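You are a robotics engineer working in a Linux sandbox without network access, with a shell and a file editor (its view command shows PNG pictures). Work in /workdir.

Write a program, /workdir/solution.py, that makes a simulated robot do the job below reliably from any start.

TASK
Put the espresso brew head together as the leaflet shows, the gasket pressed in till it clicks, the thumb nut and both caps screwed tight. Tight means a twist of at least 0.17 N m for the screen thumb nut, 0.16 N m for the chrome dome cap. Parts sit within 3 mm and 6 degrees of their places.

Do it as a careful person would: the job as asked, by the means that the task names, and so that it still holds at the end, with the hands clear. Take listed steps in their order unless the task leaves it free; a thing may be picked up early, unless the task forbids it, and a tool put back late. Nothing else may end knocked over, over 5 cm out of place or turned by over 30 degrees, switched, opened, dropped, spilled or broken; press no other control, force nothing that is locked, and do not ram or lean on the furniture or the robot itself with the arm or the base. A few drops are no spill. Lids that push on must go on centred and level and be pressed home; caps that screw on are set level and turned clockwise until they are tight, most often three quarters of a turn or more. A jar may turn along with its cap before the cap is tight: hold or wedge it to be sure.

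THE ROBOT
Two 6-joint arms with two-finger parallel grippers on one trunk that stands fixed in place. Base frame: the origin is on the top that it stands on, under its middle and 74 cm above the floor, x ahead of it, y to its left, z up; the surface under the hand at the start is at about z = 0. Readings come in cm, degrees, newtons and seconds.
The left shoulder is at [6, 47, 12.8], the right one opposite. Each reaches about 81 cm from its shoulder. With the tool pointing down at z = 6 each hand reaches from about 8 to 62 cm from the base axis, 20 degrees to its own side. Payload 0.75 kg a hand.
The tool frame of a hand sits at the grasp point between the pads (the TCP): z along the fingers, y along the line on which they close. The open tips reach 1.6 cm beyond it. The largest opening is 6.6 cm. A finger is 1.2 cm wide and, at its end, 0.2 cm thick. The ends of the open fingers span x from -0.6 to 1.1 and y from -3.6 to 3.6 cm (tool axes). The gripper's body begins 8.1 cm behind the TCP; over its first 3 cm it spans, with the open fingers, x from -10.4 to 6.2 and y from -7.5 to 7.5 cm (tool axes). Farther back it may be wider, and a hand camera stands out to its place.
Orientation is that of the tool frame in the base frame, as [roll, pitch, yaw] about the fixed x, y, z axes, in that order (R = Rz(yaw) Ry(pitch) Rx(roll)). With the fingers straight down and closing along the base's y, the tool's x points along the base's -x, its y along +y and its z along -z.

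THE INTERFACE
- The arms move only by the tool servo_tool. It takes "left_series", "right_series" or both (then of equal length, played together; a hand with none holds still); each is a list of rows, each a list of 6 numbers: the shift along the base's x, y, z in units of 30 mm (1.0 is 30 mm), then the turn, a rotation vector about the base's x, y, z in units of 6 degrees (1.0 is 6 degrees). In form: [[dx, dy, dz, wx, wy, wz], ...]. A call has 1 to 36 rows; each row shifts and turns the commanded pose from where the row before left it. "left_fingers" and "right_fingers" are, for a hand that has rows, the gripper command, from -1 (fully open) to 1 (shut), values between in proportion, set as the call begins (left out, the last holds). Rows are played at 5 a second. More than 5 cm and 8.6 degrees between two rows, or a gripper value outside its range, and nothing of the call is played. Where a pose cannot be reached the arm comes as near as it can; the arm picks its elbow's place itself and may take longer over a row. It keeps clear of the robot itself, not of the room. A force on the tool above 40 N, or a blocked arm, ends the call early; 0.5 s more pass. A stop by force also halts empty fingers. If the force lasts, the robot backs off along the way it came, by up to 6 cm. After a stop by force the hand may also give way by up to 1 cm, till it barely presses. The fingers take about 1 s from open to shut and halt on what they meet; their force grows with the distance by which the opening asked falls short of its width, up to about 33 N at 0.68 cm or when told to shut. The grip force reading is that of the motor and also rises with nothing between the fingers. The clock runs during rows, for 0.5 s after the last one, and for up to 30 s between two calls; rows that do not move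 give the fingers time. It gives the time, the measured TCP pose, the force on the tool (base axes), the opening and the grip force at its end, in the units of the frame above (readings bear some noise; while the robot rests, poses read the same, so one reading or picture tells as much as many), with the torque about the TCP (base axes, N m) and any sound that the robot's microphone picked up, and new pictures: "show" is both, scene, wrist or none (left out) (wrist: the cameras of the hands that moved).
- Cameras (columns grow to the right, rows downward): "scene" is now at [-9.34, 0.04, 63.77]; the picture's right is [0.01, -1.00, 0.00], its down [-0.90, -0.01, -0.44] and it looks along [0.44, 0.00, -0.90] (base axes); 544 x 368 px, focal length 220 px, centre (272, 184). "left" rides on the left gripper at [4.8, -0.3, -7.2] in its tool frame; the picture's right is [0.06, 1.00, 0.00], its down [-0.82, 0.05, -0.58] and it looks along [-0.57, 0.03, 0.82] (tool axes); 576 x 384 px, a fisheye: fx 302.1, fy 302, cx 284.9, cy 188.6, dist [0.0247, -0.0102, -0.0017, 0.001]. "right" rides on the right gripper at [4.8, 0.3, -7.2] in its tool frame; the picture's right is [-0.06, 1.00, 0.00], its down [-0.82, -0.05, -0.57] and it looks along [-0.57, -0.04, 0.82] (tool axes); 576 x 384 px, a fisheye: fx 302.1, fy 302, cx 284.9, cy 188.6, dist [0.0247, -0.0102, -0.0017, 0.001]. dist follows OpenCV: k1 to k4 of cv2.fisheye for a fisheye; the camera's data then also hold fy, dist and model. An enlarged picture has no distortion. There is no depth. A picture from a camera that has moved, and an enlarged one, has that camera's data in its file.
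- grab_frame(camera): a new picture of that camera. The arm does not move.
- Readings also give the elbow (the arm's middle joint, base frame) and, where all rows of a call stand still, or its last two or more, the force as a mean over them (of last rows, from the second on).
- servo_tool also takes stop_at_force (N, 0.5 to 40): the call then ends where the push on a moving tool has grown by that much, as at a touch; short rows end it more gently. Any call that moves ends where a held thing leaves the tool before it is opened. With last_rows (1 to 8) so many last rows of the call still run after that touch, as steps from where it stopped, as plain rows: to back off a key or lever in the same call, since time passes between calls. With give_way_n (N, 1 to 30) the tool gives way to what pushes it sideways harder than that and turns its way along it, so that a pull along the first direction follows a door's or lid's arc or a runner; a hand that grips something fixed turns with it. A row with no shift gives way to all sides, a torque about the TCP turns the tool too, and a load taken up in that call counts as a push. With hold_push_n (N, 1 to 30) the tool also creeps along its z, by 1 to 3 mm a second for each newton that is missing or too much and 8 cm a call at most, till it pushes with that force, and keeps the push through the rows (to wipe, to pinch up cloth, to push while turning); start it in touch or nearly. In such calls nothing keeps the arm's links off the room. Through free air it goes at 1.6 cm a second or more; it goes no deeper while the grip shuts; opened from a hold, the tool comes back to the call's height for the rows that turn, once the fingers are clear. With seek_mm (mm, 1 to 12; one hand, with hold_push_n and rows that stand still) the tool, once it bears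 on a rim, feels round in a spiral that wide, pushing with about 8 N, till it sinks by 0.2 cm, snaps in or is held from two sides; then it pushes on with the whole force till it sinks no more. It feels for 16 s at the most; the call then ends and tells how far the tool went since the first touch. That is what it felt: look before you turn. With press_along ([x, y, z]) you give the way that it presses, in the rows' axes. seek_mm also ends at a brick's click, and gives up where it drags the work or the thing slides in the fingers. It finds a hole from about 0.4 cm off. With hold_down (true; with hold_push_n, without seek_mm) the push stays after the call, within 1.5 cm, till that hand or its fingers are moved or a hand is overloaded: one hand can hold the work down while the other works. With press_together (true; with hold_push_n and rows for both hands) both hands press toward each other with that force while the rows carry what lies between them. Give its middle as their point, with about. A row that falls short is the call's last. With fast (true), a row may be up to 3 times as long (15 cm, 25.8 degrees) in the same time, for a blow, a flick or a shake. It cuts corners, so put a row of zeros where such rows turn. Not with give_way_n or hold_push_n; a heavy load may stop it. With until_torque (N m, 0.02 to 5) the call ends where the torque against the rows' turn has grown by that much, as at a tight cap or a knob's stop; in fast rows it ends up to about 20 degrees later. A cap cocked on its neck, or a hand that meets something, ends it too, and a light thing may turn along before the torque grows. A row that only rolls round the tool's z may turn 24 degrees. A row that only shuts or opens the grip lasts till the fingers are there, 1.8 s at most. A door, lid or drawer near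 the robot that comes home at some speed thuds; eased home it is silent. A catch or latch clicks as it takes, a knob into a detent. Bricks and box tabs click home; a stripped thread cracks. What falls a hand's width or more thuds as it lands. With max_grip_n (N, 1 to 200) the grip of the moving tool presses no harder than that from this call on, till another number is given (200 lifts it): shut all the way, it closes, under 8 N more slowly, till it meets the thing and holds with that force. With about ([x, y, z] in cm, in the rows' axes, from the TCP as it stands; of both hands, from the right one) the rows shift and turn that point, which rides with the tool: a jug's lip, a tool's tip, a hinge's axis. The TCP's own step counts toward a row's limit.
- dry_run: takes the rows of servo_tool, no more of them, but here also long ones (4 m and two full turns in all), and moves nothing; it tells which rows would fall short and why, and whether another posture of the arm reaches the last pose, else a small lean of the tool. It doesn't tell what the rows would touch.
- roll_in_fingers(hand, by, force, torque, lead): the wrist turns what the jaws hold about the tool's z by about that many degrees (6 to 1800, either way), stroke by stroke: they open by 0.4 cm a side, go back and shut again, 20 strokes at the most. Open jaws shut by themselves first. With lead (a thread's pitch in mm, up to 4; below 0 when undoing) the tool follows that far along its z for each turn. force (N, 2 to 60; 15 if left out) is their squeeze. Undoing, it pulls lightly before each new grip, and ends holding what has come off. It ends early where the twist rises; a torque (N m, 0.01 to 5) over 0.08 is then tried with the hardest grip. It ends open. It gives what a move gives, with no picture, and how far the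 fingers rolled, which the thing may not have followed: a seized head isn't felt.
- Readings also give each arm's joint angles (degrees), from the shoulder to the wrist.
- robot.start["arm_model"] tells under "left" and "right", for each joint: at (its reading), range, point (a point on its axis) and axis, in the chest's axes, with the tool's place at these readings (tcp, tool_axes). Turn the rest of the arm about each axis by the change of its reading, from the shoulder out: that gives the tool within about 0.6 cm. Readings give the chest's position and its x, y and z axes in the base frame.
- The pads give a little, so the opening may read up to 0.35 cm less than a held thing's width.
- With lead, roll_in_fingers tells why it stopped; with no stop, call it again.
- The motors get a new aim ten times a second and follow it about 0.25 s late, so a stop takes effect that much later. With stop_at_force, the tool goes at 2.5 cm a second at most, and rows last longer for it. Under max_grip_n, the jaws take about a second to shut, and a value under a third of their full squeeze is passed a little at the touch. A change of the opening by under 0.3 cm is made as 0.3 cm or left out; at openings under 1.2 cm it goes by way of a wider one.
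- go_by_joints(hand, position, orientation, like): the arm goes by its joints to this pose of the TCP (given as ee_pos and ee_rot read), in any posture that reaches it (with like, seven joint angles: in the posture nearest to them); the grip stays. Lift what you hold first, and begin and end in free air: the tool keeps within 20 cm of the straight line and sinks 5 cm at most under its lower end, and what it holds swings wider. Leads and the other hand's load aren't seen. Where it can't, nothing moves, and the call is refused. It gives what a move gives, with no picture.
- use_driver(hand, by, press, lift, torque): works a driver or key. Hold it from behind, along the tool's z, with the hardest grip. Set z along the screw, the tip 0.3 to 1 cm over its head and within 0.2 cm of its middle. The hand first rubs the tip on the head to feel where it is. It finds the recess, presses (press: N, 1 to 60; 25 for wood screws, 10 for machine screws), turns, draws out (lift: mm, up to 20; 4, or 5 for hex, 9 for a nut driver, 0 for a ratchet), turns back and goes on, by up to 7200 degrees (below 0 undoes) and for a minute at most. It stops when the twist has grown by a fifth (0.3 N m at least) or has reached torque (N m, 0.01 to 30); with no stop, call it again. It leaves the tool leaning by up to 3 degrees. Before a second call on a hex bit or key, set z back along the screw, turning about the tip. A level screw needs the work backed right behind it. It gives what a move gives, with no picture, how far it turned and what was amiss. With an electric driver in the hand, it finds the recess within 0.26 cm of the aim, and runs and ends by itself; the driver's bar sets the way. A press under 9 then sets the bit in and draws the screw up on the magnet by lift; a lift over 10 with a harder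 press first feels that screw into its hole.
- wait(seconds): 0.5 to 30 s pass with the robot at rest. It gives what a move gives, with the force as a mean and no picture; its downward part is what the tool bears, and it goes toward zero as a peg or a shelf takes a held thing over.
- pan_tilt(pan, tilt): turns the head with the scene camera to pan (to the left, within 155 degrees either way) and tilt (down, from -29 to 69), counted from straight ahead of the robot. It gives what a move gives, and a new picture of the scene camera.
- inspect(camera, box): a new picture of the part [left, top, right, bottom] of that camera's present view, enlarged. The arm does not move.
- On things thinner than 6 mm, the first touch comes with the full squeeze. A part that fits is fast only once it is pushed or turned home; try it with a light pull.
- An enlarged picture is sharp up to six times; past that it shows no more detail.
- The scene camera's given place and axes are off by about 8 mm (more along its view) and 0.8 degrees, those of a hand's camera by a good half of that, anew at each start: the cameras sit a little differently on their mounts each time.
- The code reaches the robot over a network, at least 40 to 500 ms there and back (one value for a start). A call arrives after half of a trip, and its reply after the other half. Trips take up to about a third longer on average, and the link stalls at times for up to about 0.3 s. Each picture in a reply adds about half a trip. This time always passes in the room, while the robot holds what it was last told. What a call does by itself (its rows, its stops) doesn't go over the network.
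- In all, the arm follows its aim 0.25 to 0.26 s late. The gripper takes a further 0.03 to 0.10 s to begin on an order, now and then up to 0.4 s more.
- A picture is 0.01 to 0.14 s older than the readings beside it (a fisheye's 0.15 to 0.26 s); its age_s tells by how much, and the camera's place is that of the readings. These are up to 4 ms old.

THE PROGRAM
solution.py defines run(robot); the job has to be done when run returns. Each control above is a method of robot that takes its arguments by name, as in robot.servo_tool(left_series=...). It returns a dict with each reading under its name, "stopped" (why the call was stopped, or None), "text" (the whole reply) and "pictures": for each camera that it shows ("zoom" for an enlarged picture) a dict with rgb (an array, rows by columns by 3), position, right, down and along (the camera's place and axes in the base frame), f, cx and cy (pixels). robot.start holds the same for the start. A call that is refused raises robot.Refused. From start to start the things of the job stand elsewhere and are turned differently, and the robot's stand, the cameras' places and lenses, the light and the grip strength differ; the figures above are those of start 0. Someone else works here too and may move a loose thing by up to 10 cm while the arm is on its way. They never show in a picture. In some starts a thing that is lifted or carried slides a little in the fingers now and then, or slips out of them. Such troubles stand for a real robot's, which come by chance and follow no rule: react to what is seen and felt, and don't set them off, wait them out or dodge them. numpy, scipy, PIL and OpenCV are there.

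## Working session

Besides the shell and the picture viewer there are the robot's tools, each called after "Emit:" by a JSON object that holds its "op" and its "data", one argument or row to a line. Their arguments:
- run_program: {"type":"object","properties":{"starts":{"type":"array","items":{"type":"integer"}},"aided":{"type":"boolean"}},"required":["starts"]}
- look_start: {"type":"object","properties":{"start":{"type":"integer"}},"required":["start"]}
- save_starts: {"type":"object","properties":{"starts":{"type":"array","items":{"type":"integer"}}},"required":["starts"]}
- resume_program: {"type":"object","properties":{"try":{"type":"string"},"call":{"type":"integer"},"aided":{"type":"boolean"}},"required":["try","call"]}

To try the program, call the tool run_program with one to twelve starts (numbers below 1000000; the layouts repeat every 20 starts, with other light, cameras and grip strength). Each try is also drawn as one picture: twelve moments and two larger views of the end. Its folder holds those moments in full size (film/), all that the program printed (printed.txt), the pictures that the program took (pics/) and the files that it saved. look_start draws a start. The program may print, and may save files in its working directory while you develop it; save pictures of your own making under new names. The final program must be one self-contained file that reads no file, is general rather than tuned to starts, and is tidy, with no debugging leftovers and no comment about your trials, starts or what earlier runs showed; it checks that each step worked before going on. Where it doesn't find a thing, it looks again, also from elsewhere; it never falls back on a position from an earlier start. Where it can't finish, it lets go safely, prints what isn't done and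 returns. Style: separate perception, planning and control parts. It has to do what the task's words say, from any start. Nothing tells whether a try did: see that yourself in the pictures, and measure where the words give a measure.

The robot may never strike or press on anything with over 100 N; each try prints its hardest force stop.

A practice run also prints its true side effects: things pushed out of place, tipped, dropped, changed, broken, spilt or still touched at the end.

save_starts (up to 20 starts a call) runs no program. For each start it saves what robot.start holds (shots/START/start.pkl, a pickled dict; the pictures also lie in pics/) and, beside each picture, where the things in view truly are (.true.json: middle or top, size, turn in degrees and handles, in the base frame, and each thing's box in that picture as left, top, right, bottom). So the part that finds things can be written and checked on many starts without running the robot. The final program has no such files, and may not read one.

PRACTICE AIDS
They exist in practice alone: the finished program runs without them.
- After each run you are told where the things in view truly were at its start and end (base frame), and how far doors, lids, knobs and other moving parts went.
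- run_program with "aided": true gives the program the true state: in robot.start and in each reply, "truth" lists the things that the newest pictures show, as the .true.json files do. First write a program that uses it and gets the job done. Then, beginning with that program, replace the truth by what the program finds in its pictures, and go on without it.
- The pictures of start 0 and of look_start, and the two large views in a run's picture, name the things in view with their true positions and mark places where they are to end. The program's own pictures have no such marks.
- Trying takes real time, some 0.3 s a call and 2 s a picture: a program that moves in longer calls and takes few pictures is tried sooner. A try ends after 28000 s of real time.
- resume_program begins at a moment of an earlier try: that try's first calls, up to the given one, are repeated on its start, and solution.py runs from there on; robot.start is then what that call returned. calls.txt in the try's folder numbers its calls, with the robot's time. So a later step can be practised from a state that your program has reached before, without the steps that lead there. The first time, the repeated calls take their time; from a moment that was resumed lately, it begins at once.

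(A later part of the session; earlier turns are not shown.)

View /tmp/m.png

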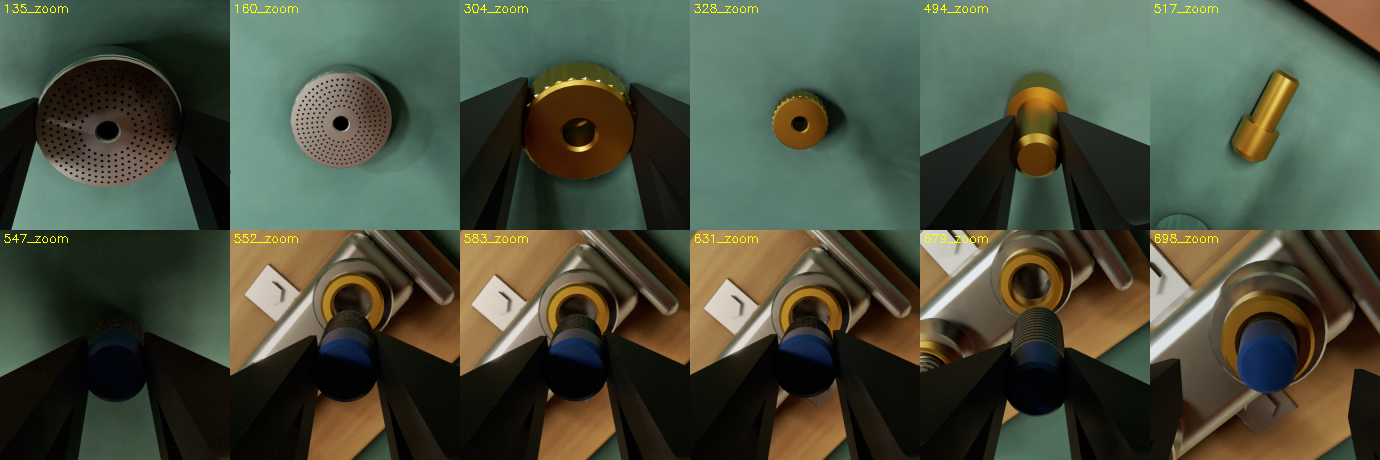

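```bash
cd /workdir && cat src/a_geometry.py src/e_astray.py src/f_arm.py
```

```text
"""Puts the espresso brew head together with two arms and their hand cameras.

Lengths are in cm, angles in degrees, poses are 4 x 4 matrices. The file runs from the general
to the particular: geometry, the things, perception, the arm model, planning, control, the job.
"""
import heapq
from contextlib import suppress
from dataclasses import dataclass, replace
from functools import cache
from itertools import chain, islice, product

import cv2
import numpy as np
from numpy.linalg import inv, norm
from scipy.optimize import least_squares, linear_sum_assignment
from scipy.spatial.transform import Rotation

# ======================================================================================
# Geometry
# ======================================================================================

UP = np.array([0.0, 0.0, 1.0])


def unit(v):
    return v / np.maximum(norm(v, axis=-1, keepdims=True), 1e-9)


def turn(vector):
    """The rotation matrix of a rotation vector."""
    return cv2.Rodrigues(np.radians(np.asarray(vector, float)))[0]


def turn_of(matrix):
    """The rotation vector of a rotation matrix."""
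    return Rotation.from_matrix(matrix).as_rotvec(degrees=True)


def pose(position=(0, 0, 0), rotation=np.eye(3)):
    result = np.eye(4)
    result[:3, :3], result[:3, 3] = rotation, position
    return result


def pivot(point, vector):
    """The motion that turns about a point by a rotation vector."""
    rotation = turn(vector)
    return pose(point - rotation @ point, rotation)


def carry(frame, points):
    """Points given in a frame, expressed in that frame's parent."""
    return np.asarray(points, float) @ frame[:3, :3].T + frame[:3, 3]


def step_between(start, end):
    """The shift and the rotation vector that lead from one pose to another."""
    return np.r_[end[:3, 3] - start[:3, 3], turn_of(end[:3, :3] @ start[:3, :3].T)]


def stepped(start, step):
    return pose(start[:3, 3] + step[:3], turn(step[3:]) @ start[:3, :3])


def raised(frame, height):
    return pose(UP * height) @ frame


def flat(v):
    return np.multiply(v, [1, 1, 0])


def heading(v):
    return np.degrees(np.arctan2(v[1], v[0]))


def towards(degrees):
    return np.array([np.cos(np.radians(degrees)), np.sin(np.radians(degrees)), 0.0])


def standing(frame):
    """A pose set level on the table."""
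    return pose(flat(frame[:3, 3]), turn(UP * heading(frame[:3, 0])))


def wrap(degrees):
    return (degrees + 180.0) % 360.0 - 180.0


def angle_between(a, b):
    return np.degrees(np.arctan2(norm(np.cross(a, b)), np.dot(a, b)))


def turn_onto(a, b):
    """The smallest rotation vector that takes direction a to direction b."""
    return unit(np.cross(a, b)) * angle_between(a, b)


def fingers_down(yaw, lean=0.0):
    """Tool axes with the camera facing yaw and the fingers leaning that way from straight down."""
    return turn(UP * yaw) @ turn([0, -lean, 0]) @ np.diag([-1.0, 1.0, -1.0])


def box_corners(xs, ys, zs):
    return np.array([[x, y, z] for x in xs for y in ys for z in zs], float)


# ======================================================================================
# Perception: parts that have gone astray and may lie any way up
# ======================================================================================

# A look is a pair of a view and its camera's pose.


def middle_of(shape, frame):
    return carry(frame, UP * shape.height / 2)


def aimed(shape, frame, axis):
    """A round thing's pose, turned about its middle till its axis has a given direction."""
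    return pivot(middle_of(shape, frame), turn_onto(frame[:3, 2], axis + 1e-5)) @ frame


def turned_over(shape, frame):
    return frame @ pivot(UP * shape.height / 2, [0, 180, 0])


def floor_under(point, body):
    """The height of the table, or of the board where a point is over it."""
    return BOARD_TOP * (np.abs(carry(inv(body), flat(point))) < BOARD).all()


def hide_brew_head(view, frame, fitted):
    for low, high in BODY_BOXES:
        view.cover(carry(frame, box_corners(*zip(low, high)) + [[0, 0, BOARD_TOP], [0, 0, 0]] * 4), 0.1)
    for place, radius, top in body_posts(fitted):
        rims = np.concatenate([round_edge(radius, z)[::4, 0] for z in (BOARD_TOP, top)])
        view.cover(carry(frame, flat(place) + rims), 0.1)


def suspects_in(view, camera, kind, body):
    """The blobs on the table and the board, as (middle, how like the part in size and colour)."""
    tint, bare = tints(view)
    usual = kind.shape.radius * (2 * kind.shape.radius + kind.shape.height)
    for mask in (~bare, stands_out(tint, bare)):
        for hull, colour in blobs_in(view, mask, tint):
            ray = camera[:3, :3] @ view.rays(centre_of(hull))
            if unit(ray)[2] < -0.5:
                floor = floor_under(camera[:3, 3] + ray * (BOARD_TOP - camera[2, 3]) / ray[2], body)
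                depth = (floor + 1.1 - camera[2, 3]) / ray[2]
                size = cv2.contourArea(hull) * (depth / view.focal) ** 2 / usual
                likeness = np.exp(-np.log(size) ** 2) * (1.0 if colour == kind.colour else 0.25)
                yield camera[:3, 3] + ray * depth, likeness


def gather(suspects):
    """Joins the suspects that lie together, as (middle, summed likeness)."""
    groups = []
    for point, likeness in sorted(suspects, key=lambda suspect: -suspect[1]):
        near = [group for group in groups if norm(group[0][0] - point) < 2.2]
        if near:
            near[0].append((point, likeness))
        elif likeness > 0.05:
            groups.append([(point, likeness)])
    return [(np.average(points, axis=0, weights=weights), sum(weights))
            for points, weights in (zip(*group) for group in groups)]


def band(view, frame, shape, margin):
    """Evenly spaced pixels round a thing's silhouette, a margin outside it or (negative) inside."""
    drums = [(radius + margin, low - margin, top + margin) for radius, low, top in shape.drums]
    hull = silhouette(view, frame, drums)[:, 0]
    hull = np.r_[hull, hull[:1]]
    way = np.r_[0, np.cumsum(norm(np.diff(hull, axis=0), axis=1))]
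    return np.float32([np.interp(np.linspace(0, way[-1], 30), way, each) for each in hull.T]).T


def grain_outline(shape, eye):
    """The lines along which a part shows edges: its outline, its ribs and a coil's turns."""
    radius, bottom, top = shape.drums[0]
    lines = [round_outline(replace(shape, wire=0.0), eye)]
    if shape.wire:
        rings = np.concatenate([round_edge(*rim) for rim in shape.rims])
        shown = rings[:, 2] @ unit(eye) > 0.7 * norm(unit(eye)[:2])
        lines = [rings[shown | (np.abs(rings[:, 0, 2] - shape.height * (eye[2] > 0)) < 0.1)]]
    for side in (towards(heading(eye) + angle) for angle in (-50, -25, 0, 25, 50) if shape.ribbed):
        count = int(20 * norm(unit(eye)[:2]) ** 2)
        lines.append(straight_edge(radius * side + UP * (bottom + 0.3),
                                   radius * side + UP * (top - 0.3), side, count))
    return np.concatenate(lines)


class Scan:
    """Scores a round part's poses in one look, for all offsets of its middle from a point."""

    STEP, BLUR = 0.14, 0.07

    def __init__(self, look, shape, middle, offsets):
        (self.view, self.camera), self.shape = look, shape
        seen = carry(inv(self.camera), middle)
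        size, pixel = self.view.focal / seen[2], self.view.pixels(seen)
        moved = (self.view.pixels(carry(inv(self.camera), middle + offsets)) - pixel) / size
        self.steps = np.arange(-np.abs(moved).max(), np.abs(moved).max() + self.STEP, self.STEP)
        self.cells = np.round((moved - self.steps[0]) / self.STEP).astype(int) @ [1, len(self.steps)]
        self.shifts = np.float32(size * square_grid(self.steps))
        extent = size * (self.steps[-1] + shape.radius + shape.height / 2)
        blur = 0.04 if shape.wire else self.BLUR
        self.grain = Grain(self.view, pixel - extent, pixel + extent, blur * size, shape.wire > 0)
        solid = np.float32(stands_out(*tints(self.view)) * self.view.free)
        self.solid = cv2.GaussianBlur(solid, (0, 0), self.BLUR * size)

    def scores(self, frame):
        """Edges have to run along the part's outline, and the background has to end there."""
        seen = inv(self.camera) @ frame
        outline = grain_outline(self.shape, inv(seen)[:3, 3])
        inside, outside = (band(self.view, seen, self.shape, margin) + self.shifts[:, None]
                           for margin in (-0.15, 0.25))
        contrast = (self.view.sample(inside, self.solid) - self.view.sample(outside, self.solid)).mean(1)
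        scores = self.grain.along(seen, outline[::len(outline) // 90 + 1], self.shifts) + 0.5 * contrast
        return cv2.dilate(scores.reshape(len(self.steps), -1), np.ones((3, 3))).ravel()[self.cells]


class Finder:
    """Finds a round part's pose near a guess, in one or more close looks."""

    def __init__(self, looks, shape, guess, reach, heights):
        self.looks, self.shape, self.guess = looks, shape, guess
        self.offsets = box_corners(*[np.arange(-reach, reach, 0.15)] * 2, heights)
        self.scans = [Scan(look, self.shape, middle_of(shape, guess), self.offsets) for look in looks]

    def rough(self, axes):
        """For each direction of the axis, the best score and pose; the best first."""
        found = []
        for axis in axes:
            frame = aimed(self.shape, self.guess, axis)
            scores = np.mean([scan.scores(frame) for scan in self.scans], axis=0)
            found.append((scores.max(), pose(self.offsets[scores.argmax()]) @ frame))
        return sorted(found, key=lambda each: -each[0])

    def fine(self, frame, spread):
        """Fits a rough pose to the edges in all looks. Gives the mean match and the pose."""
        floor = np.diag(np.square([0.08, 0.08, 0.08, 0.5, 0.5, 0.5]))
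        for _ in range(2):
            fits = [fit_part(view, inv(camera) @ frame, self.shape, 0.3, spread)
                    for view, camera in self.looks]
            weights = [fit.matches[0] ** 2 * inv(inv(fit.information + 1e-3 * np.eye(6)) + floor)
                       for fit in fits]
            steps = [step_between(np.eye(4), inv(frame) @ camera @ fit.frame)
                     for fit, (_, camera) in zip(fits, self.looks)]
            step = np.linalg.solve(sum(weights) + np.diag(0.2 / np.square(spread)),
                                   sum(weight @ each for weight, each in zip(weights, steps)))
            frame = frame @ stepped(np.eye(4), step)
        return np.mean([fit.matches[0] for fit in fits]), frame


def ribbing(view, frame, shape):
    """How strongly the flank that faces the camera is striped along the axis."""
    radius, bottom, top = shape.drums[0]
    sides = np.array([towards(heading(inv(frame)[:3, 3]) + angle) for angle in range(-50, 51, 2)])
    flank = radius * sides[:, None] + np.linspace(bottom + 0.4, top - 0.4, 8)[:, None] * UP
    light = np.log(view.sample(view.pixels(carry(frame, flank))).mean(-1) + 12)
    return np.median(np.abs(np.diff(light.mean(1), 2)))


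def marks_agree(look, kind, frame):
    """Whether the side that faces the camera is marked as it should be: from -1 to 1.

    The diffuser has eight holes in its top, the filter's top is blue, the cap's and the nut's
    smooth, and the cap's flank is ribbed.
    """
    (view, camera), height = look, kind.shape.height
    seen = fit_part(view, inv(camera) @ frame, kind.shape, 0.3, [0.2, 0.2, 0.2, 2, 2, 0.01]).frame
    facing = unit(inv(seen)[:3, 3] - UP * height / 2)[2]

    def on_end(radii, layer, inset=0.0):
        rings = round_edge(1.15, 0)[:, None, 0] / 1.15 * np.reshape(radii, (-1, 1))
        return view.sample(view.pixels(carry(seen, rings + UP * abs(height * (facing > 0) - inset))), layer)

    light = np.log(view.image + 12)
    if kind is FILTER:
        return np.sign(facing) * np.sign(on_end(0.15, tints(view)[0][..., 1], 0.4).mean() - 0.25)
    if kind.shape.ribbed and abs(facing) <= 0.6:
        return np.sign(ribbing(view, seen, kind.shape) - 0.06)
    if kind in (CAP, NUT):
        radii, smooth = ((0.8, 1.27), 0.1) if kind is CAP else ((0.5, 1.0), 0.15)
        roughness = np.abs(np.diff(on_end(np.linspace(*radii, 20), light.mean(-1)), 2)).max(1)
        return facing * np.sign(smooth - np.median(roughness)) * (abs(facing) > 0.6)
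    ring = on_end(1.15, light[..., 0])[:, 0]
    waves = np.abs(np.fft.rfft(ring)) / len(ring)
    return facing * np.sign(waves[8] - 0.02 - waves[[6, 7, 9, 10]].mean()) * (abs(facing) > 0.3)


def find_any_way_up(looks, kind, middle, expected):
    """The score and the pose of a part near a point. expected is its likelier axis."""
    shape = kind.shape
    finder = Finder(looks, shape, pose(middle - UP * shape.height / 2), 1.8, np.arange(-1.0, 1.6, 0.25))
    heights = np.linspace(-1, 1, 110)
    axes = [np.sqrt(1 - z * z) * towards(137.5 * k) + z * UP for k, z in enumerate(heights)]
    leads = []
    for _, frame in finder.rough(axes + [towards(yaw) for yaw in range(0, 360, 10)]):
        if len(leads) < 3 and all(abs(frame[:3, 2] @ lead[:3, 2]) < 0.9 for lead in leads):
            leads.append(frame)
    found = []
    for lead in leads + [turned_over(shape, lead) for lead in leads]:
        near = [lead[:3, :3] @ unit(UP + slope * towards(yaw))
                for slope in (0.1, 0.22) for yaw in range(0, 360, 45)]
        score, frame = finder.rough([lead[:3, 2], *near])[0]
        match, frame = finder.fine(frame, [0.3, 0.3, 0.3, 6, 6, 0.01])
        marked = kind in (DIFFUSER, NUT, FILTER, CAP)
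        marks = np.mean([marks_agree(look, kind, frame) for look in looks]) if marked else 0
        found.append((score + match + 0.2 * marks + 0.03 * frame[:3, 2] @ expected, frame))
    return max(found, key=lambda each: each[0])


def same_way_up(shape, frame, before):
    """The pose of a ring whose faces look alike, going by its pose before it stayed or toppled."""
    axis, shift = before[:3, 2], flat(middle_of(shape, frame) - middle_of(shape, before))
    return frame if frame[:3, 2] @ (axis - UP * (shift @ axis)) > 0 else turned_over(shape, frame)


def come_to_rest(kind, frame, body):
    """A pose made exact where the part plainly stands or lies on the table or the board."""
    shape, axis = kind.shape, frame[:3, 2]
    rims = np.concatenate([round_edge(*rim)[:, 0] for rim in shape.rims + shape.foot])
    lowest = carry(frame, rims)[:, 2].min()
    floor = floor_under(middle_of(shape, frame), body) if lowest > BOARD_TOP - 1.0 else 0.0
    for resting in (UP, -UP, unit(unit(flat(axis)) - kind.droop * UP)):
        level = aimed(shape, frame, resting)
        height = carry(level, rims)[:, 2].min() - floor
        if angle_between(axis, resting) < (30 if shape.wire else 12) and height < 0.8:
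            return raised(level, -height)
    return raised(frame, max(0.0, -lowest))


# ======================================================================================
# The arm model: reach, and the difference between the readings and where the hand truly is
# ======================================================================================

SHOULDERS = {"left": np.array([6.0, 47.0, 12.8]), "right": np.array([6.0, -47.0, 12.8])}
UPPER_ARM, FOREARM, HAND = 30.58, 30.0, 20.0


def skeleton(side, tool):
    """A point on each of the six joint axes, and the axes, for a pose of the tool."""
    shoulder, wrist = SHOULDERS[side], tool[:3, 3] - HAND * tool[:3, 2]
    span = norm(wrist - shoulder)
    across = unit(np.cross(UP, wrist - shoulder))
    cosine = (UPPER_ARM ** 2 + span ** 2 - FOREARM ** 2) / (2 * UPPER_ARM * span)
    rise = np.degrees(np.arccos(np.clip(cosine, -1, 1)))
    elbow = shoulder + UPPER_ARM * turn(-rise * across) @ unit(wrist - shoulder)
    forearm = unit(wrist - elbow)
    axes = [UP, across, across, forearm, unit(np.cross(forearm, tool[:3, 2])), tool[:3, 2]]
    return np.array([shoulder, shoulder, elbow, wrist, wrist, wrist]), np.array(axes)


class ArmModel:
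    """Offsets of the six joints, their sag under the arm's weight, and the camera's mount."""

    SPREAD = np.r_[[4.0] * 6, [0.8] * 4, [0.5] * 3]     # offsets, sags, the mount's turn

    def __init__(self, side, mount):
        self.side = side
        self.given_mount = mount
        self.tips_seen = inv(mount)[:3] @ [0, 0, TIP_Z, 1]
        self.errors = np.zeros(len(self.SPREAD))

    def mount(self, errors=None):
        """The camera in the tool's axes: turned as calibrated, placed as it sees the tips."""
        errors = self.errors if errors is None else errors
        rotation = turn(errors[10:]) @ self.given_mount[:3, :3]
        return pose(UP * TIP_Z - rotation @ self.tips_seen, rotation)

    def true_pose(self, reading, errors=None):
        errors = self.errors if errors is None else errors
        points, axes = skeleton(self.side, reading)
        masses = np.array([points[3], points[3], reading[:3, 3], reading[:3, 3]])
        levers = (np.cross(masses - points[1:5], -UP) * axes[1:5]).sum(1) / [50, 30, 20, 20]
        angles = errors[:6] + np.r_[0, errors[6:10] * levers, 0]
        result = reading
        for point, axis, angle in zip(points[::-1], axes[::-1], angles[::-1]):
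            result = pivot(point, axis * angle) @ result
        return result

    def reading_for(self, true):
        reading = true
        for _ in range(6):
            reading = stepped(reading, step_between(self.true_pose(reading), true))
        return reading

    def camera(self, reading, errors=None):
        return self.true_pose(reading, errors) @ self.mount(errors)


@dataclass
class Sighting:
    """The body as one hand's camera saw it."""
    model: ArmModel
    reading: np.ndarray
    fit: Fit


def calibrate(models, sightings, body):
    """Fits the arms' errors to all sightings of the body. Gives the body's pose."""
    count = len(ArmModel.SPREAD)
    floor = np.diag(np.square([0.04, 0.04, 0.04, 0.1, 0.1, 0.1]))
    weights = [np.linalg.cholesky(inv(inv(s.fit.information + 1e-3 * np.eye(6)) + floor)).T
               for s in sightings]

    def unpack(values):
        errors = dict(zip(models, values[3:].reshape(-1, count)))
        return pose((*values[:2], 0), turn(UP * values[2])), errors

    def misses(values):
        frame, errors = unpack(values)
        result = [errors[model] / ArmModel.SPREAD for model in models]
        for sighting, weight in zip(sightings, weights):
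            camera = sighting.model.camera(sighting.reading, errors[sighting.model])
            off = weight @ step_between(np.eye(4), inv(sighting.fit.frame) @ inv(camera) @ frame)
            result.append(off / (1 + off @ off / 30) ** 0.25)
        return np.concatenate(result)

    first = np.r_[body[:2, 3], heading(body[:3, 0]), np.ravel([model.errors for model in models])]
    body, errors = unpack(least_squares(misses, first, max_nfev=12, ftol=1e-3).x)
    for model in models:
        model.errors = errors[model]
    return body
```

```bash
cd /workdir && cat src/g_plan.py
```

```text
# ======================================================================================
# Planning: what an arm reaches, what is in its way, and how to take and carry a part
# ======================================================================================

FULL_SPAN = 59.3        # shoulder to wrist, a little short of a straight arm
TRAVEL_HEIGHT = 17.0    # of the tool, with a held part well above the brew head


def stance_of(side, tool):
    """A pose about the shoulder: radius, bearing, height, twist, lean outward and sideways."""
    out = tool[:3, 3] - SHOULDERS[side]
    lean = turn_onto(-UP, tool[:3, 2])
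    last_joint = wrap(heading(skeleton(side, tool)[1][4] @ tool[:3, :3]) - 90)
    twist = last_joint + wrap(heading(turn(-lean) @ tool[:3, 1]) - 90 - heading(out) - last_joint)
    lean = turn(-UP * heading(out)) @ lean
    return np.array([norm(out[:2]), heading(out), tool[2, 3], twist, -lean[1], lean[0]])


def pose_of(side, stance):
    radius, bearing, height, twist, lean_out, lean_aside = stance
    position = flat(SHOULDERS[side]) + radius * towards(bearing) + height * UP
    return pose(position, turn(UP * bearing) @ turn([lean_aside, -lean_out, 0]) @ fingers_down(twist))


def overreach(model, tool, most_twist=160):
    """By how much a pose is beyond the arm's stretch or its wrist's range; 0 or less is fine."""
    reading = model.reading_for(tool)
    points, axes = skeleton(model.side, reading)
    pitch = angle_between(axes[3], axes[5])
    return max(norm(points[3] - points[0]) - FULL_SPAN, (pitch - 121) / 3, (18 - pitch) / 3,
               (angle_between(axes[4], reading[:3, 1]) - most_twist) / 3,
               10 - norm((points[3] - points[0])[:2]))


def strain(model, tool):
    """The cost of working with an arm so straight that it neither feels nor yields lengthwise."""
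    wrist = carry(model.reading_for(tool), -HAND * UP)
    return max(0.0, norm(wrist - SHOULDERS[model.side]) - 56)


def leaned_into_reach(model, tool, slack=0.0):
    """The pose with the least added outward lean that the arm can take, or comes nearest to."""
    stance, best = stance_of(model.side, tool), (np.inf, tool)
    for extra in range(0, 51, 2):
        leaned = pose_of(model.side, stance + [0, 0, 0, 0, extra, 0])
        best = min(best, (overreach(model, leaned, most_twist=180), leaned), key=lambda each: each[0])
        if best[0] <= slack:
            break
    return best[1]


def solid(*ranges):
    """Points all through a box, closer together across the tool than along it."""
    return box_corners(*(np.linspace(*ends, int(np.ptp(ends) / spacing) + 2)
                         for ends, spacing in zip(ranges, (1.8, 1.8, 4))))


HAND_POINTS = np.concatenate([solid((-10.4, 0), (-3, 3), (-8.1, -11)),
                              solid((-3, 3), (-7.5, 7.5), (-8.1, -14)),
                              solid((3, 6.4), (-2, 2), (-6.2, -12)),
                              solid((-3, 3), (-3, 3), (-14, -23))])


def finger_points(gap):
    return np.concatenate([finger_corners(half, length)
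                           for half in (-gap / 2, gap / 2) for length in (1, 2, 3, 4, 6)])


def outside_box(points, low, high):
    beyond = np.maximum(np.subtract(low, points), points - np.asarray(high))
    return norm(np.maximum(beyond, 0), axis=-1) + np.minimum(beyond.max(-1), 0)


def outside_post(points, centre, radius, height):
    radial = norm(points[:, :2] - centre[:2], axis=1)
    return outside_box(np.c_[radial, points[:, 2]], (-99, -99), (radius, height))


def distance_map(mask):
    """For each cell of the table, how far it is outside a marked area (negative inside)."""
    mask = mask.astype(np.uint8)
    return cv2.distanceTransform(1 - mask, cv2.DIST_L2, 5) - cv2.distanceTransform(mask, cv2.DIST_L2, 5)


def look_up(layer, x, y):
    column = np.clip(np.round(x - Table.XS[0]), 0, len(Table.XS) - 1).astype(int)
    row = np.clip(np.round(y - Table.YS[0]), 0, len(Table.YS) - 1).astype(int)
    return layer[row, column]


class Room:
    """The things that a hand has to keep clear of, but for a part at apart_from.

    Unless told to reckon closely, it takes the brew head for one block.
    """

    CELLS = np.stack(np.meshgrid(Table.XS, Table.YS, [0]), -1)[:, :, 0]

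    def __init__(self, table, body, fitted, apart_from, closely):
        self.body, self.fitted, self.closely = body, fitted, closely
        self.parts = [(group[0].place, group[0].kind.shape) for group in table.clusters()
                      if apart_from is None or norm(flat(group[0].place - apart_from)) > 2.5]
        self.to_clutter = distance_map(~table.bare)
        # Whatever large hides the far side of the table counts as the leaflet.
        hidden = ~table.bare & (self.CELLS[..., 0] > 38)
        if body is not None:
            hidden &= outside_box(carry(inv(body), self.CELLS), -BOARD, BOARD) > 2
        large = cv2.morphologyEx(hidden.astype(np.uint8), cv2.MORPH_OPEN, np.ones((7, 7)))
        self.to_leaflet = distance_map(large)

    def to_brew_head(self, points):
        local = carry(inv(self.body), points)
        return np.min([*(outside_box(local, *box) for box in BODY_BOXES),
                       *(outside_post(local, *post) for post in body_posts(self.fitted))])

    def clearance(self, points):
        """The least distance from these points to anything that stands on the table."""
        x, y, z = points.T
        gaps = [np.maximum(look_up(self.to_leaflet, x - 0.25 * z, y) - 1, z - 28),
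                outside_post(points, np.zeros(2), 5.5, 9), np.hypot(x + 0.12 * z, y) - 3]
        for shoulder in SHOULDERS.values():
            gaps += [outside_post(points, shoulder, 11, 2), outside_post(points, shoulder, 7.5, 18)]
        gaps += [outside_post(points, place, shape.radius, shape.height) for place, shape in self.parts]
        if self.body is not None:
            local = carry(inv(self.body), points)
            gaps.append(outside_box(local, -BOARD, (*BOARD[:2], BOARD_TOP)))
            gaps.append(self.to_brew_head(points) if self.closely else outside_box(local, *HEAD_BLOCK))
        return min(np.min(gap) for gap in gaps)

    def headroom(self, points):
        """The clearance, also from the table and from anything low and unknown on it."""
        x, y, z = points.T
        over_clutter = np.maximum(look_up(self.to_clutter, x, y) - 0.5, z - 2.0)
        return min(self.clearance(points), z.min(), over_clutter.min())


def between_stances(side, first, last):
    count = int(np.ceil(np.max(np.abs(last - first) / [3, 3.5, 3, 7, 5, 5])))
    return [pose_of(side, stance) for stance in np.linspace(first, last, count + 1)[1:]]


def sweep(model, start, end):
    """Poses from one to another that keep within the wrist's range and the arm's stretch."""
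    poses = between_stances(model.side, stance_of(model.side, start), stance_of(model.side, end))
    return [leaned_into_reach(model, tool) for tool in poses]


def routes(model, room, start, end):
    """Ways from one pose to another round the shoulder, drawn in more or less; the best first."""
    first, last = stance_of(model.side, start), stance_of(model.side, end)
    points = np.concatenate([HAND_POINTS, finger_points(OPEN), [UP * 5]])
    options = []
    for limit in (99, 46, 38, 30):
        inner = [np.r_[np.clip(stance[0], 20, limit), stance[1:]] for stance in (first, last)]
        corners = [first, *inner, last]
        poses = [tool for a, b in zip(corners, corners[1:]) for tool in between_stances(model.side, a, b)]
        clearance = room.clearance(np.concatenate([carry(tool, points) for tool in [start, *poses]]))
        options.append((min(clearance, 3.0) + 0.01 * limit, poses))
    for _, poses in sorted(options, key=lambda option: -option[0]):
        yield [leaned_into_reach(model, tool) for tool in poses[:-1]] + [end]


def viewpoint(model, eye, target, roll=0.0):
    """The tool pose that has the camera at eye, with the target just ahead of the fingers."""
    sight = target - eye
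    rotation = fingers_down(heading(sight), angle_between(sight, -UP) - 14) @ turn(UP * roll)
    return pose(eye - rotation @ model.mount()[:3, 3], rotation)


def lookouts_round(model, room, place):
    """Poses from which the camera sees the table all round a place."""
    bearing = heading(place - SHOULDERS[model.side])
    tools = [pose(flat(place) - 4 * towards(bearing + twist) + UP * 23, fingers_down(bearing + twist))
             for twist in (0, 100, -100)]
    tools = [leaned_into_reach(model, tool) for tool in tools]
    return [tool for tool in tools if is_free(model, room, [tool])]


def close_lookouts(model, room, point):
    """Up to three poses for close looks at a point from different sides, past the brew head.

    Where there is no room right over the point, the hand leans in from the shoulder's side.
    """
    bearing, options = heading(point - SHOULDERS[model.side]), []
    for twist in (0, 100, -100, 50, -50, 150, -150):
        for lean, height in product((0, 15, 30), (8, 11, 14)):
            tool = pose(point + UP * height - 1.5 * towards(bearing + twist), fingers_down(bearing + twist))
            tool = leaned_into_reach(model, pivot(point, lean * towards(bearing - 90)) @ tool)
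            clear = room.clearance(carry(tool, finger_points(OPEN))) > 1
            if clear and angle_between(tool[:3, 2], -UP) < 51 and is_free(model, room, [tool]):
                sight = np.linspace(point, (tool @ model.mount())[:3, 3], 20)[2:]
                options.append(((room.to_brew_head(sight) < 0.5, lean), tool))
                break
    return [tool for _, tool in sorted(options, key=lambda option: option[0])[:3]]


# Leans of the fingers, tried in turn where an arm has to reach far out or close in.
LEANS = (0, 3, 6, -8, 9, 12, -14, 16, 20, -20, 25, -26, -32)
RELAY_COST = 5.0
TIPS = np.array([0.25, 0.0, TIP_Z])     # the middle between the fingertips, in tool axes


def held_as_planned(kind, lean):
    """The pose in the tool's axes of a part that stood upright when it was gripped at this lean."""
    rotation = fingers_down(0, lean).T
    return pose([*kind.axis, TIP_Z] - rotation @ UP * (kind.shape.height - kind.depth), rotation)


def holding(held, foot, yaw, up=UP):
    """The tool pose that has a held part stand at foot, with the camera facing yaw."""
    return pose(foot, turn(turn_onto(UP, up)) @ turn(UP * yaw)) @ inv(held)


def opening_for(kind):
    return min(OPEN, kind.width + 1.8)


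def is_free(model, room, tools, spare=0.0):
    """Whether the arm reaches all of these poses, with some to spare, and has room for its hand."""
    if any(overreach(model, tool) > -spare for tool in tools):
        return False
    return room.headroom(np.concatenate([carry(tool, HAND_POINTS) for tool in tools])) > 0.5


def plan_on_table(model, room, kind, place, held):
    """The facings at which a part can be taken from the table or put there, as (cost, yaw)."""
    bearing = heading(place - SHOULDERS[model.side])
    options = []
    for twist in range(-150, 151, 15):
        tool = holding(held, place, bearing + twist)
        fingers = room.clearance(carry(tool, finger_points(opening_for(kind))))
        if fingers > 0 and is_free(model, room, [tool, raised(tool, kind.depth + 1)]):
            hand = room.headroom(carry(tool, HAND_POINTS))
            beside = place + np.outer([-1, 1], towards(bearing + twist + 90)) * (kind.shape.radius + 2)
            clutter = look_up(room.to_clutter, *beside[:, :2].T).min()
            cost = 3 * max(0, 1.5 - fingers) + max(0, 3 - hand) + 0.5 * max(0, 1.5 - clutter)
            options.append((cost + abs(twist) / 90, bearing + twist))
    return sorted(options)


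def plan_on_body(model, room, step, held, spare=0.0):
    """The facings at which a held part can be brought to its place on the body, as (cost, yaw)."""
    low, high = (carry(room.body, step.foot(z)) for z in (step.seat, step.entry + 0.8))
    bearing = heading(low - SHOULDERS[model.side])
    options = []
    for twist in range(-120, 121, 15):
        tools = [holding(held, foot, bearing + twist) for foot in (low, high)]
        if is_free(model, room, tools, spare):
            hand = room.clearance(carry(tools[0], HAND_POINTS))
            cost = abs(twist) / 90 + max(0, 3 - hand) + 0.5 * strain(model, tools[0])
            options.append((cost, bearing + twist))
    return sorted(options)


def plan_stroke(model, room, kind, foot):
    """The cost, the grip and the facing of the start of a long clockwise stroke."""
    bearing = heading(foot - SHOULDERS[model.side])
    yaws = bearing + np.arange(140, -141, -7)
    best = (np.inf, None, None)
    for lean in (lean for lean in LEANS if abs(lean) / 6 + 1 < best[0]):
        held = held_as_planned(kind, lean)
        free = [is_free(model, room, [holding(held, foot + UP * 0.6, yaw)], spare=1.0) for yaw in yaws]
        runs = np.split(yaws, np.flatnonzero(np.diff(free)) + 1)[0 if free[0] else 1::2]
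        longest = max(runs, key=len, default=())
        if len(longest) > 10:
            cost = abs(lean) / 6 + 50 / len(longest) + strain(model, holding(held, foot, longest[0])) / 2
            best = min(best, (cost, held, longest[0]), key=lambda plan: plan[0])
    return best


def about_axis(held, angle):
    """The motion, in the tool's axes, that turns a held part clockwise about its axis."""
    return pivot(held[:3, 3], -angle * held[:3, 2])


def free_turn(model, room, tool, held):
    """By how much a held part can be turned clockwise in one stroke."""
    angle = 0
    while angle < 273 and is_free(model, room, [tool @ about_axis(held, angle + 7)], spare=0.3):
        angle += 7
    return angle


def plan_press(model, room, point, twist):
    """The pose with the least lean that has the fingertips at a point; or None."""
    for lean in LEANS:
        rotation = fingers_down(heading(point - SHOULDERS[model.side]) + twist, lean)
        tool = pose(point - rotation @ TIPS, rotation)
        if is_free(model, room, [tool, raised(tool, 1)]):
            return tool
    return None


@dataclass
class Grip:
    """How an arm is to take a part from the table."""
    cost: float
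    model: ArmModel
    kind: Kind
    place: np.ndarray
    yaw: float
    lean: float
    fitter: ArmModel = None     # the arm that it has to be put down for, if it cannot be fitted so

    def tool(self, place=None):
        place = self.place if place is None else place
        return holding(held_as_planned(self.kind, self.lean), place, self.yaw)


def plan_grips(model, room, kind, place, leans):
    """The grips of a part on the table, the better ones first. leans gives the cost of each."""
    for lean, extra in leans.items():
        for cost, yaw in plan_on_table(model, room, kind, place, held_as_planned(kind, lean))[:3]:
            yield Grip(cost + extra + abs(lean) / 5, model, kind, place, yaw, lean)


def fitting_leans(model, room, step):
    """The leans at which an arm can do a step, each with its cost."""
    leans = {}
    for lean in (lean for lean in LEANS if abs(lean) <= 20):
        plans = plan_on_body(model, room, step, held_as_planned(step.kind, lean), spare=0.7)
        if plans:
            leans[lean] = plans[0][0] + abs(lean) / (2 if step.pitch else 5)
    return leans


def plan_step(models, room, step, place):
    """The grips that a step can begin with, the better ones first."""
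    leans = {model: fitting_leans(model, room, step) for model in models}
    fitter = min(models, key=lambda model: min(leans[model].values(), default=np.inf))
    if not leans[fitter]:
        return ()
    relay = dict.fromkeys(LEANS, RELAY_COST + min(leans[fitter].values()))
    direct = [plan_grips(model, room, step.kind, place, leans[model]) for model in models]
    relayed = [(replace(grip, fitter=fitter) for grip in plan_grips(model, room, step.kind, place, relay))
               for model in models]
    return best_first(direct + relayed)


def best_first(plans):
    return heapq.merge(*plans, key=lambda plan: plan.cost)


def free_places(room, models, near):
    """Bare places on the table that these arms reach with ease, the handiest first."""
    cells = Room.CELLS[::2, ::2].reshape(-1, 3)
    space = np.minimum(look_up(room.to_clutter, *cells[:, :2].T),
                       outside_box(carry(inv(room.body), cells), -BOARD, BOARD))
    for place, shape in room.parts:
        space = np.minimum(space, norm(cells - place, axis=1) - shape.radius)
    radii = np.array([norm(flat(cells - SHOULDERS[model.side]), axis=1) for model in models])
    cost = (np.maximum(8 - space, 0) + 0.5 * np.maximum(radii.max(0) - 50, 0)
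            + np.maximum(25 - radii.min(0), 0) + np.maximum(16 - norm(cells, axis=1), 0)
            + 0.05 * norm(cells - near, axis=1))
    usable = (space > 3.5) & (radii.max(0) < 58) & (radii.min(0) > 20) & (cells[:, 0] > 4)
    return [cells[k] for k in np.argsort(cost) if usable[k]]


# How a part can rest on the table. One grip turns it by a quarter turn at most.
UPRIGHT, LYING, UPSIDE_DOWN = range(3)
RESCUE_PLAY = 1.2       # by how much the fingers open beyond the width of a fallen part


def posture_of(frame):
    return int(round(angle_between(frame[:3, 2], UP) / 90))


def resting(shape, held, posture):
    """The frame, in the tool's axes, in which a held part is upright once it rests in a posture."""
    if posture != LYING:
        return held if posture == UPRIGHT else turned_over(shape, held)
    up = unit(np.cross(held[:3, 2], np.cross([1e-3, 0, -1], held[:3, 2])))
    return pose(middle_of(shape, held) - up * shape.radius, turn(turn_onto(-UP, up)) @ fingers_down(0).T)


def ground_clearance(rest, width):
    """How far the hand is off the table as it puts a part down; below 0 if the fingers touch."""
    hand, fingers = (carry(inv(rest), points)[:, 2].min() for points in (HAND_POINTS, finger_points(width)))
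    return hand if fingers > 0.05 else -1.0


@dataclass
class Rescue:
    """How an arm is to take a part that has gone astray, and the posture to put it down in."""
    cost: float
    model: ArmModel
    kind: Kind
    frame: np.ndarray   # the part's pose
    held: np.ndarray
    width: float
    posture: int

    def tool(self, frame=None, back=0.0):
        return (self.frame if frame is None else frame) @ inv(self.held) @ pose(-UP * back)


def same_footing(tool, other):
    """Whether the fingers come down at about the same two places in both poses."""
    return norm(carry(tool, TIPS) - carry(other, TIPS)) < 1.2 and abs(tool[:3, 1] @ other[:3, 1]) > 0.9


def pinches(kind, frame):
    """Where to pinch a part in any pose: across its axis, a ring by its wall, or from end to end.

    Each is (cost, the direction of closing, how far along the axis from the middle, width).
    """
    shape, axis, wall = kind.shape, frame[:3, 2], -kind.axis[1]
    level = unit(np.cross(UP + [1e-4, 0, 0], axis))
    to_end = (shape.height / 2 - 0.6 * kind.depth) * (1 if axis[2] > -0.5 else -1)
    lies = abs(axis[2]) < 0.6
    for cost, beyond in ((0, to_end), (2, -to_end))[:2 if lies and to_end > 0.5 else 1]:
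        width = 2 * max(r for r, low, top in shape.drums if low <= shape.height / 2 + beyond <= top)
        for spin in range(0, 360, 20) if abs(axis[2]) > 0.9 else (0, 180, 20, 160, -20, -160):
            yield cost, turn(spin * axis) @ level, beyond, kind.width if wall else width
    for sign in (1, -1) if lies else ():
        yield 3, sign * axis, 0.0, shape.height


def odd_grips(kind, frame):
    """Ways to grip a part in any pose.

    Each is (cost, the part's pose with y along the grip where it can be, the tool's pose, width).
    """
    shape, axis, wall = kind.shape, frame[:3, 2], -kind.axis[1]
    middle = middle_of(shape, frame)
    for extra, closing, beyond, width in pinches(kind, frame):
        across = abs(closing @ axis) < 0.5
        for lean in range(-48, 57, 4) if across else (0, 12, -12, 24):
            along = turn(-lean * closing) @ unit(closing * closing[2] - UP)
            if across:
                tips = middle + beyond * axis + wall * closing + 0.3 * along
                part = pose(frame[:3, 3], np.c_[np.cross(closing, axis), closing, axis])
            else:
                tips, part = middle + min(0.3, 1.3 - shape.radius) * along, frame
            if not (wall and across and along @ axis * np.sign(beyond) > -0.55):
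                rotation = np.c_[np.cross(closing, along), closing, along]
                cost = extra + abs(lean) / 40 + 5 * abs(closing[2])
                yield cost, part, pose(tips - rotation @ TIPS, rotation), width


def plan_rescues(models, room, kind, frame, worst=UPSIDE_DOWN):
    """The ways to take a part that has gone astray and put it down in a posture, at worst this one."""
    shape = kind.shape
    frames = [frame, turned_over(shape, frame)] if kind.reversible else [frame]
    for cost, part, tool, width in (grip for each in frames for grip in odd_grips(kind, each)):
        held, opened = inv(tool) @ part, finger_points(min(OPEN, width + RESCUE_PLAY))
        grounds = [ground_clearance(resting(shape, held, posture), width) for posture in range(worst + 1)]
        posture = next((posture for posture, ground in enumerate(grounds) if ground > 0.6), None)
        if posture is None or carry(tool, opened)[:, 2].min() < 0.05:
            continue
        way = [tool, tool @ pose(-2 * UP), raised(tool @ pose(-2 * UP), 3)]
        fingers = room.clearance(np.concatenate([carry(each, opened) for each in way]))
        hand = min(grounds[posture], room.headroom(carry(tool, HAND_POINTS)))
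        clutter = look_up(room.to_clutter, *carry(tool, opened[opened[:, 2] > 0.5])[:, :2].T).min()
        cost += (8 * posture + 3 * max(0, 0.8 - fingers) + 20 * (fingers < 0) + 2 * max(0, 2 - hand)
                 + 2 * np.clip(1 - clutter, 0, 3))
        for model in models if fingers > -0.35 and hand > 0.5 else ():
            if is_free(model, room, way, spare=0.5):
                yield Rescue(cost + strain(model, tool), model, kind, part, held, width, posture)
```

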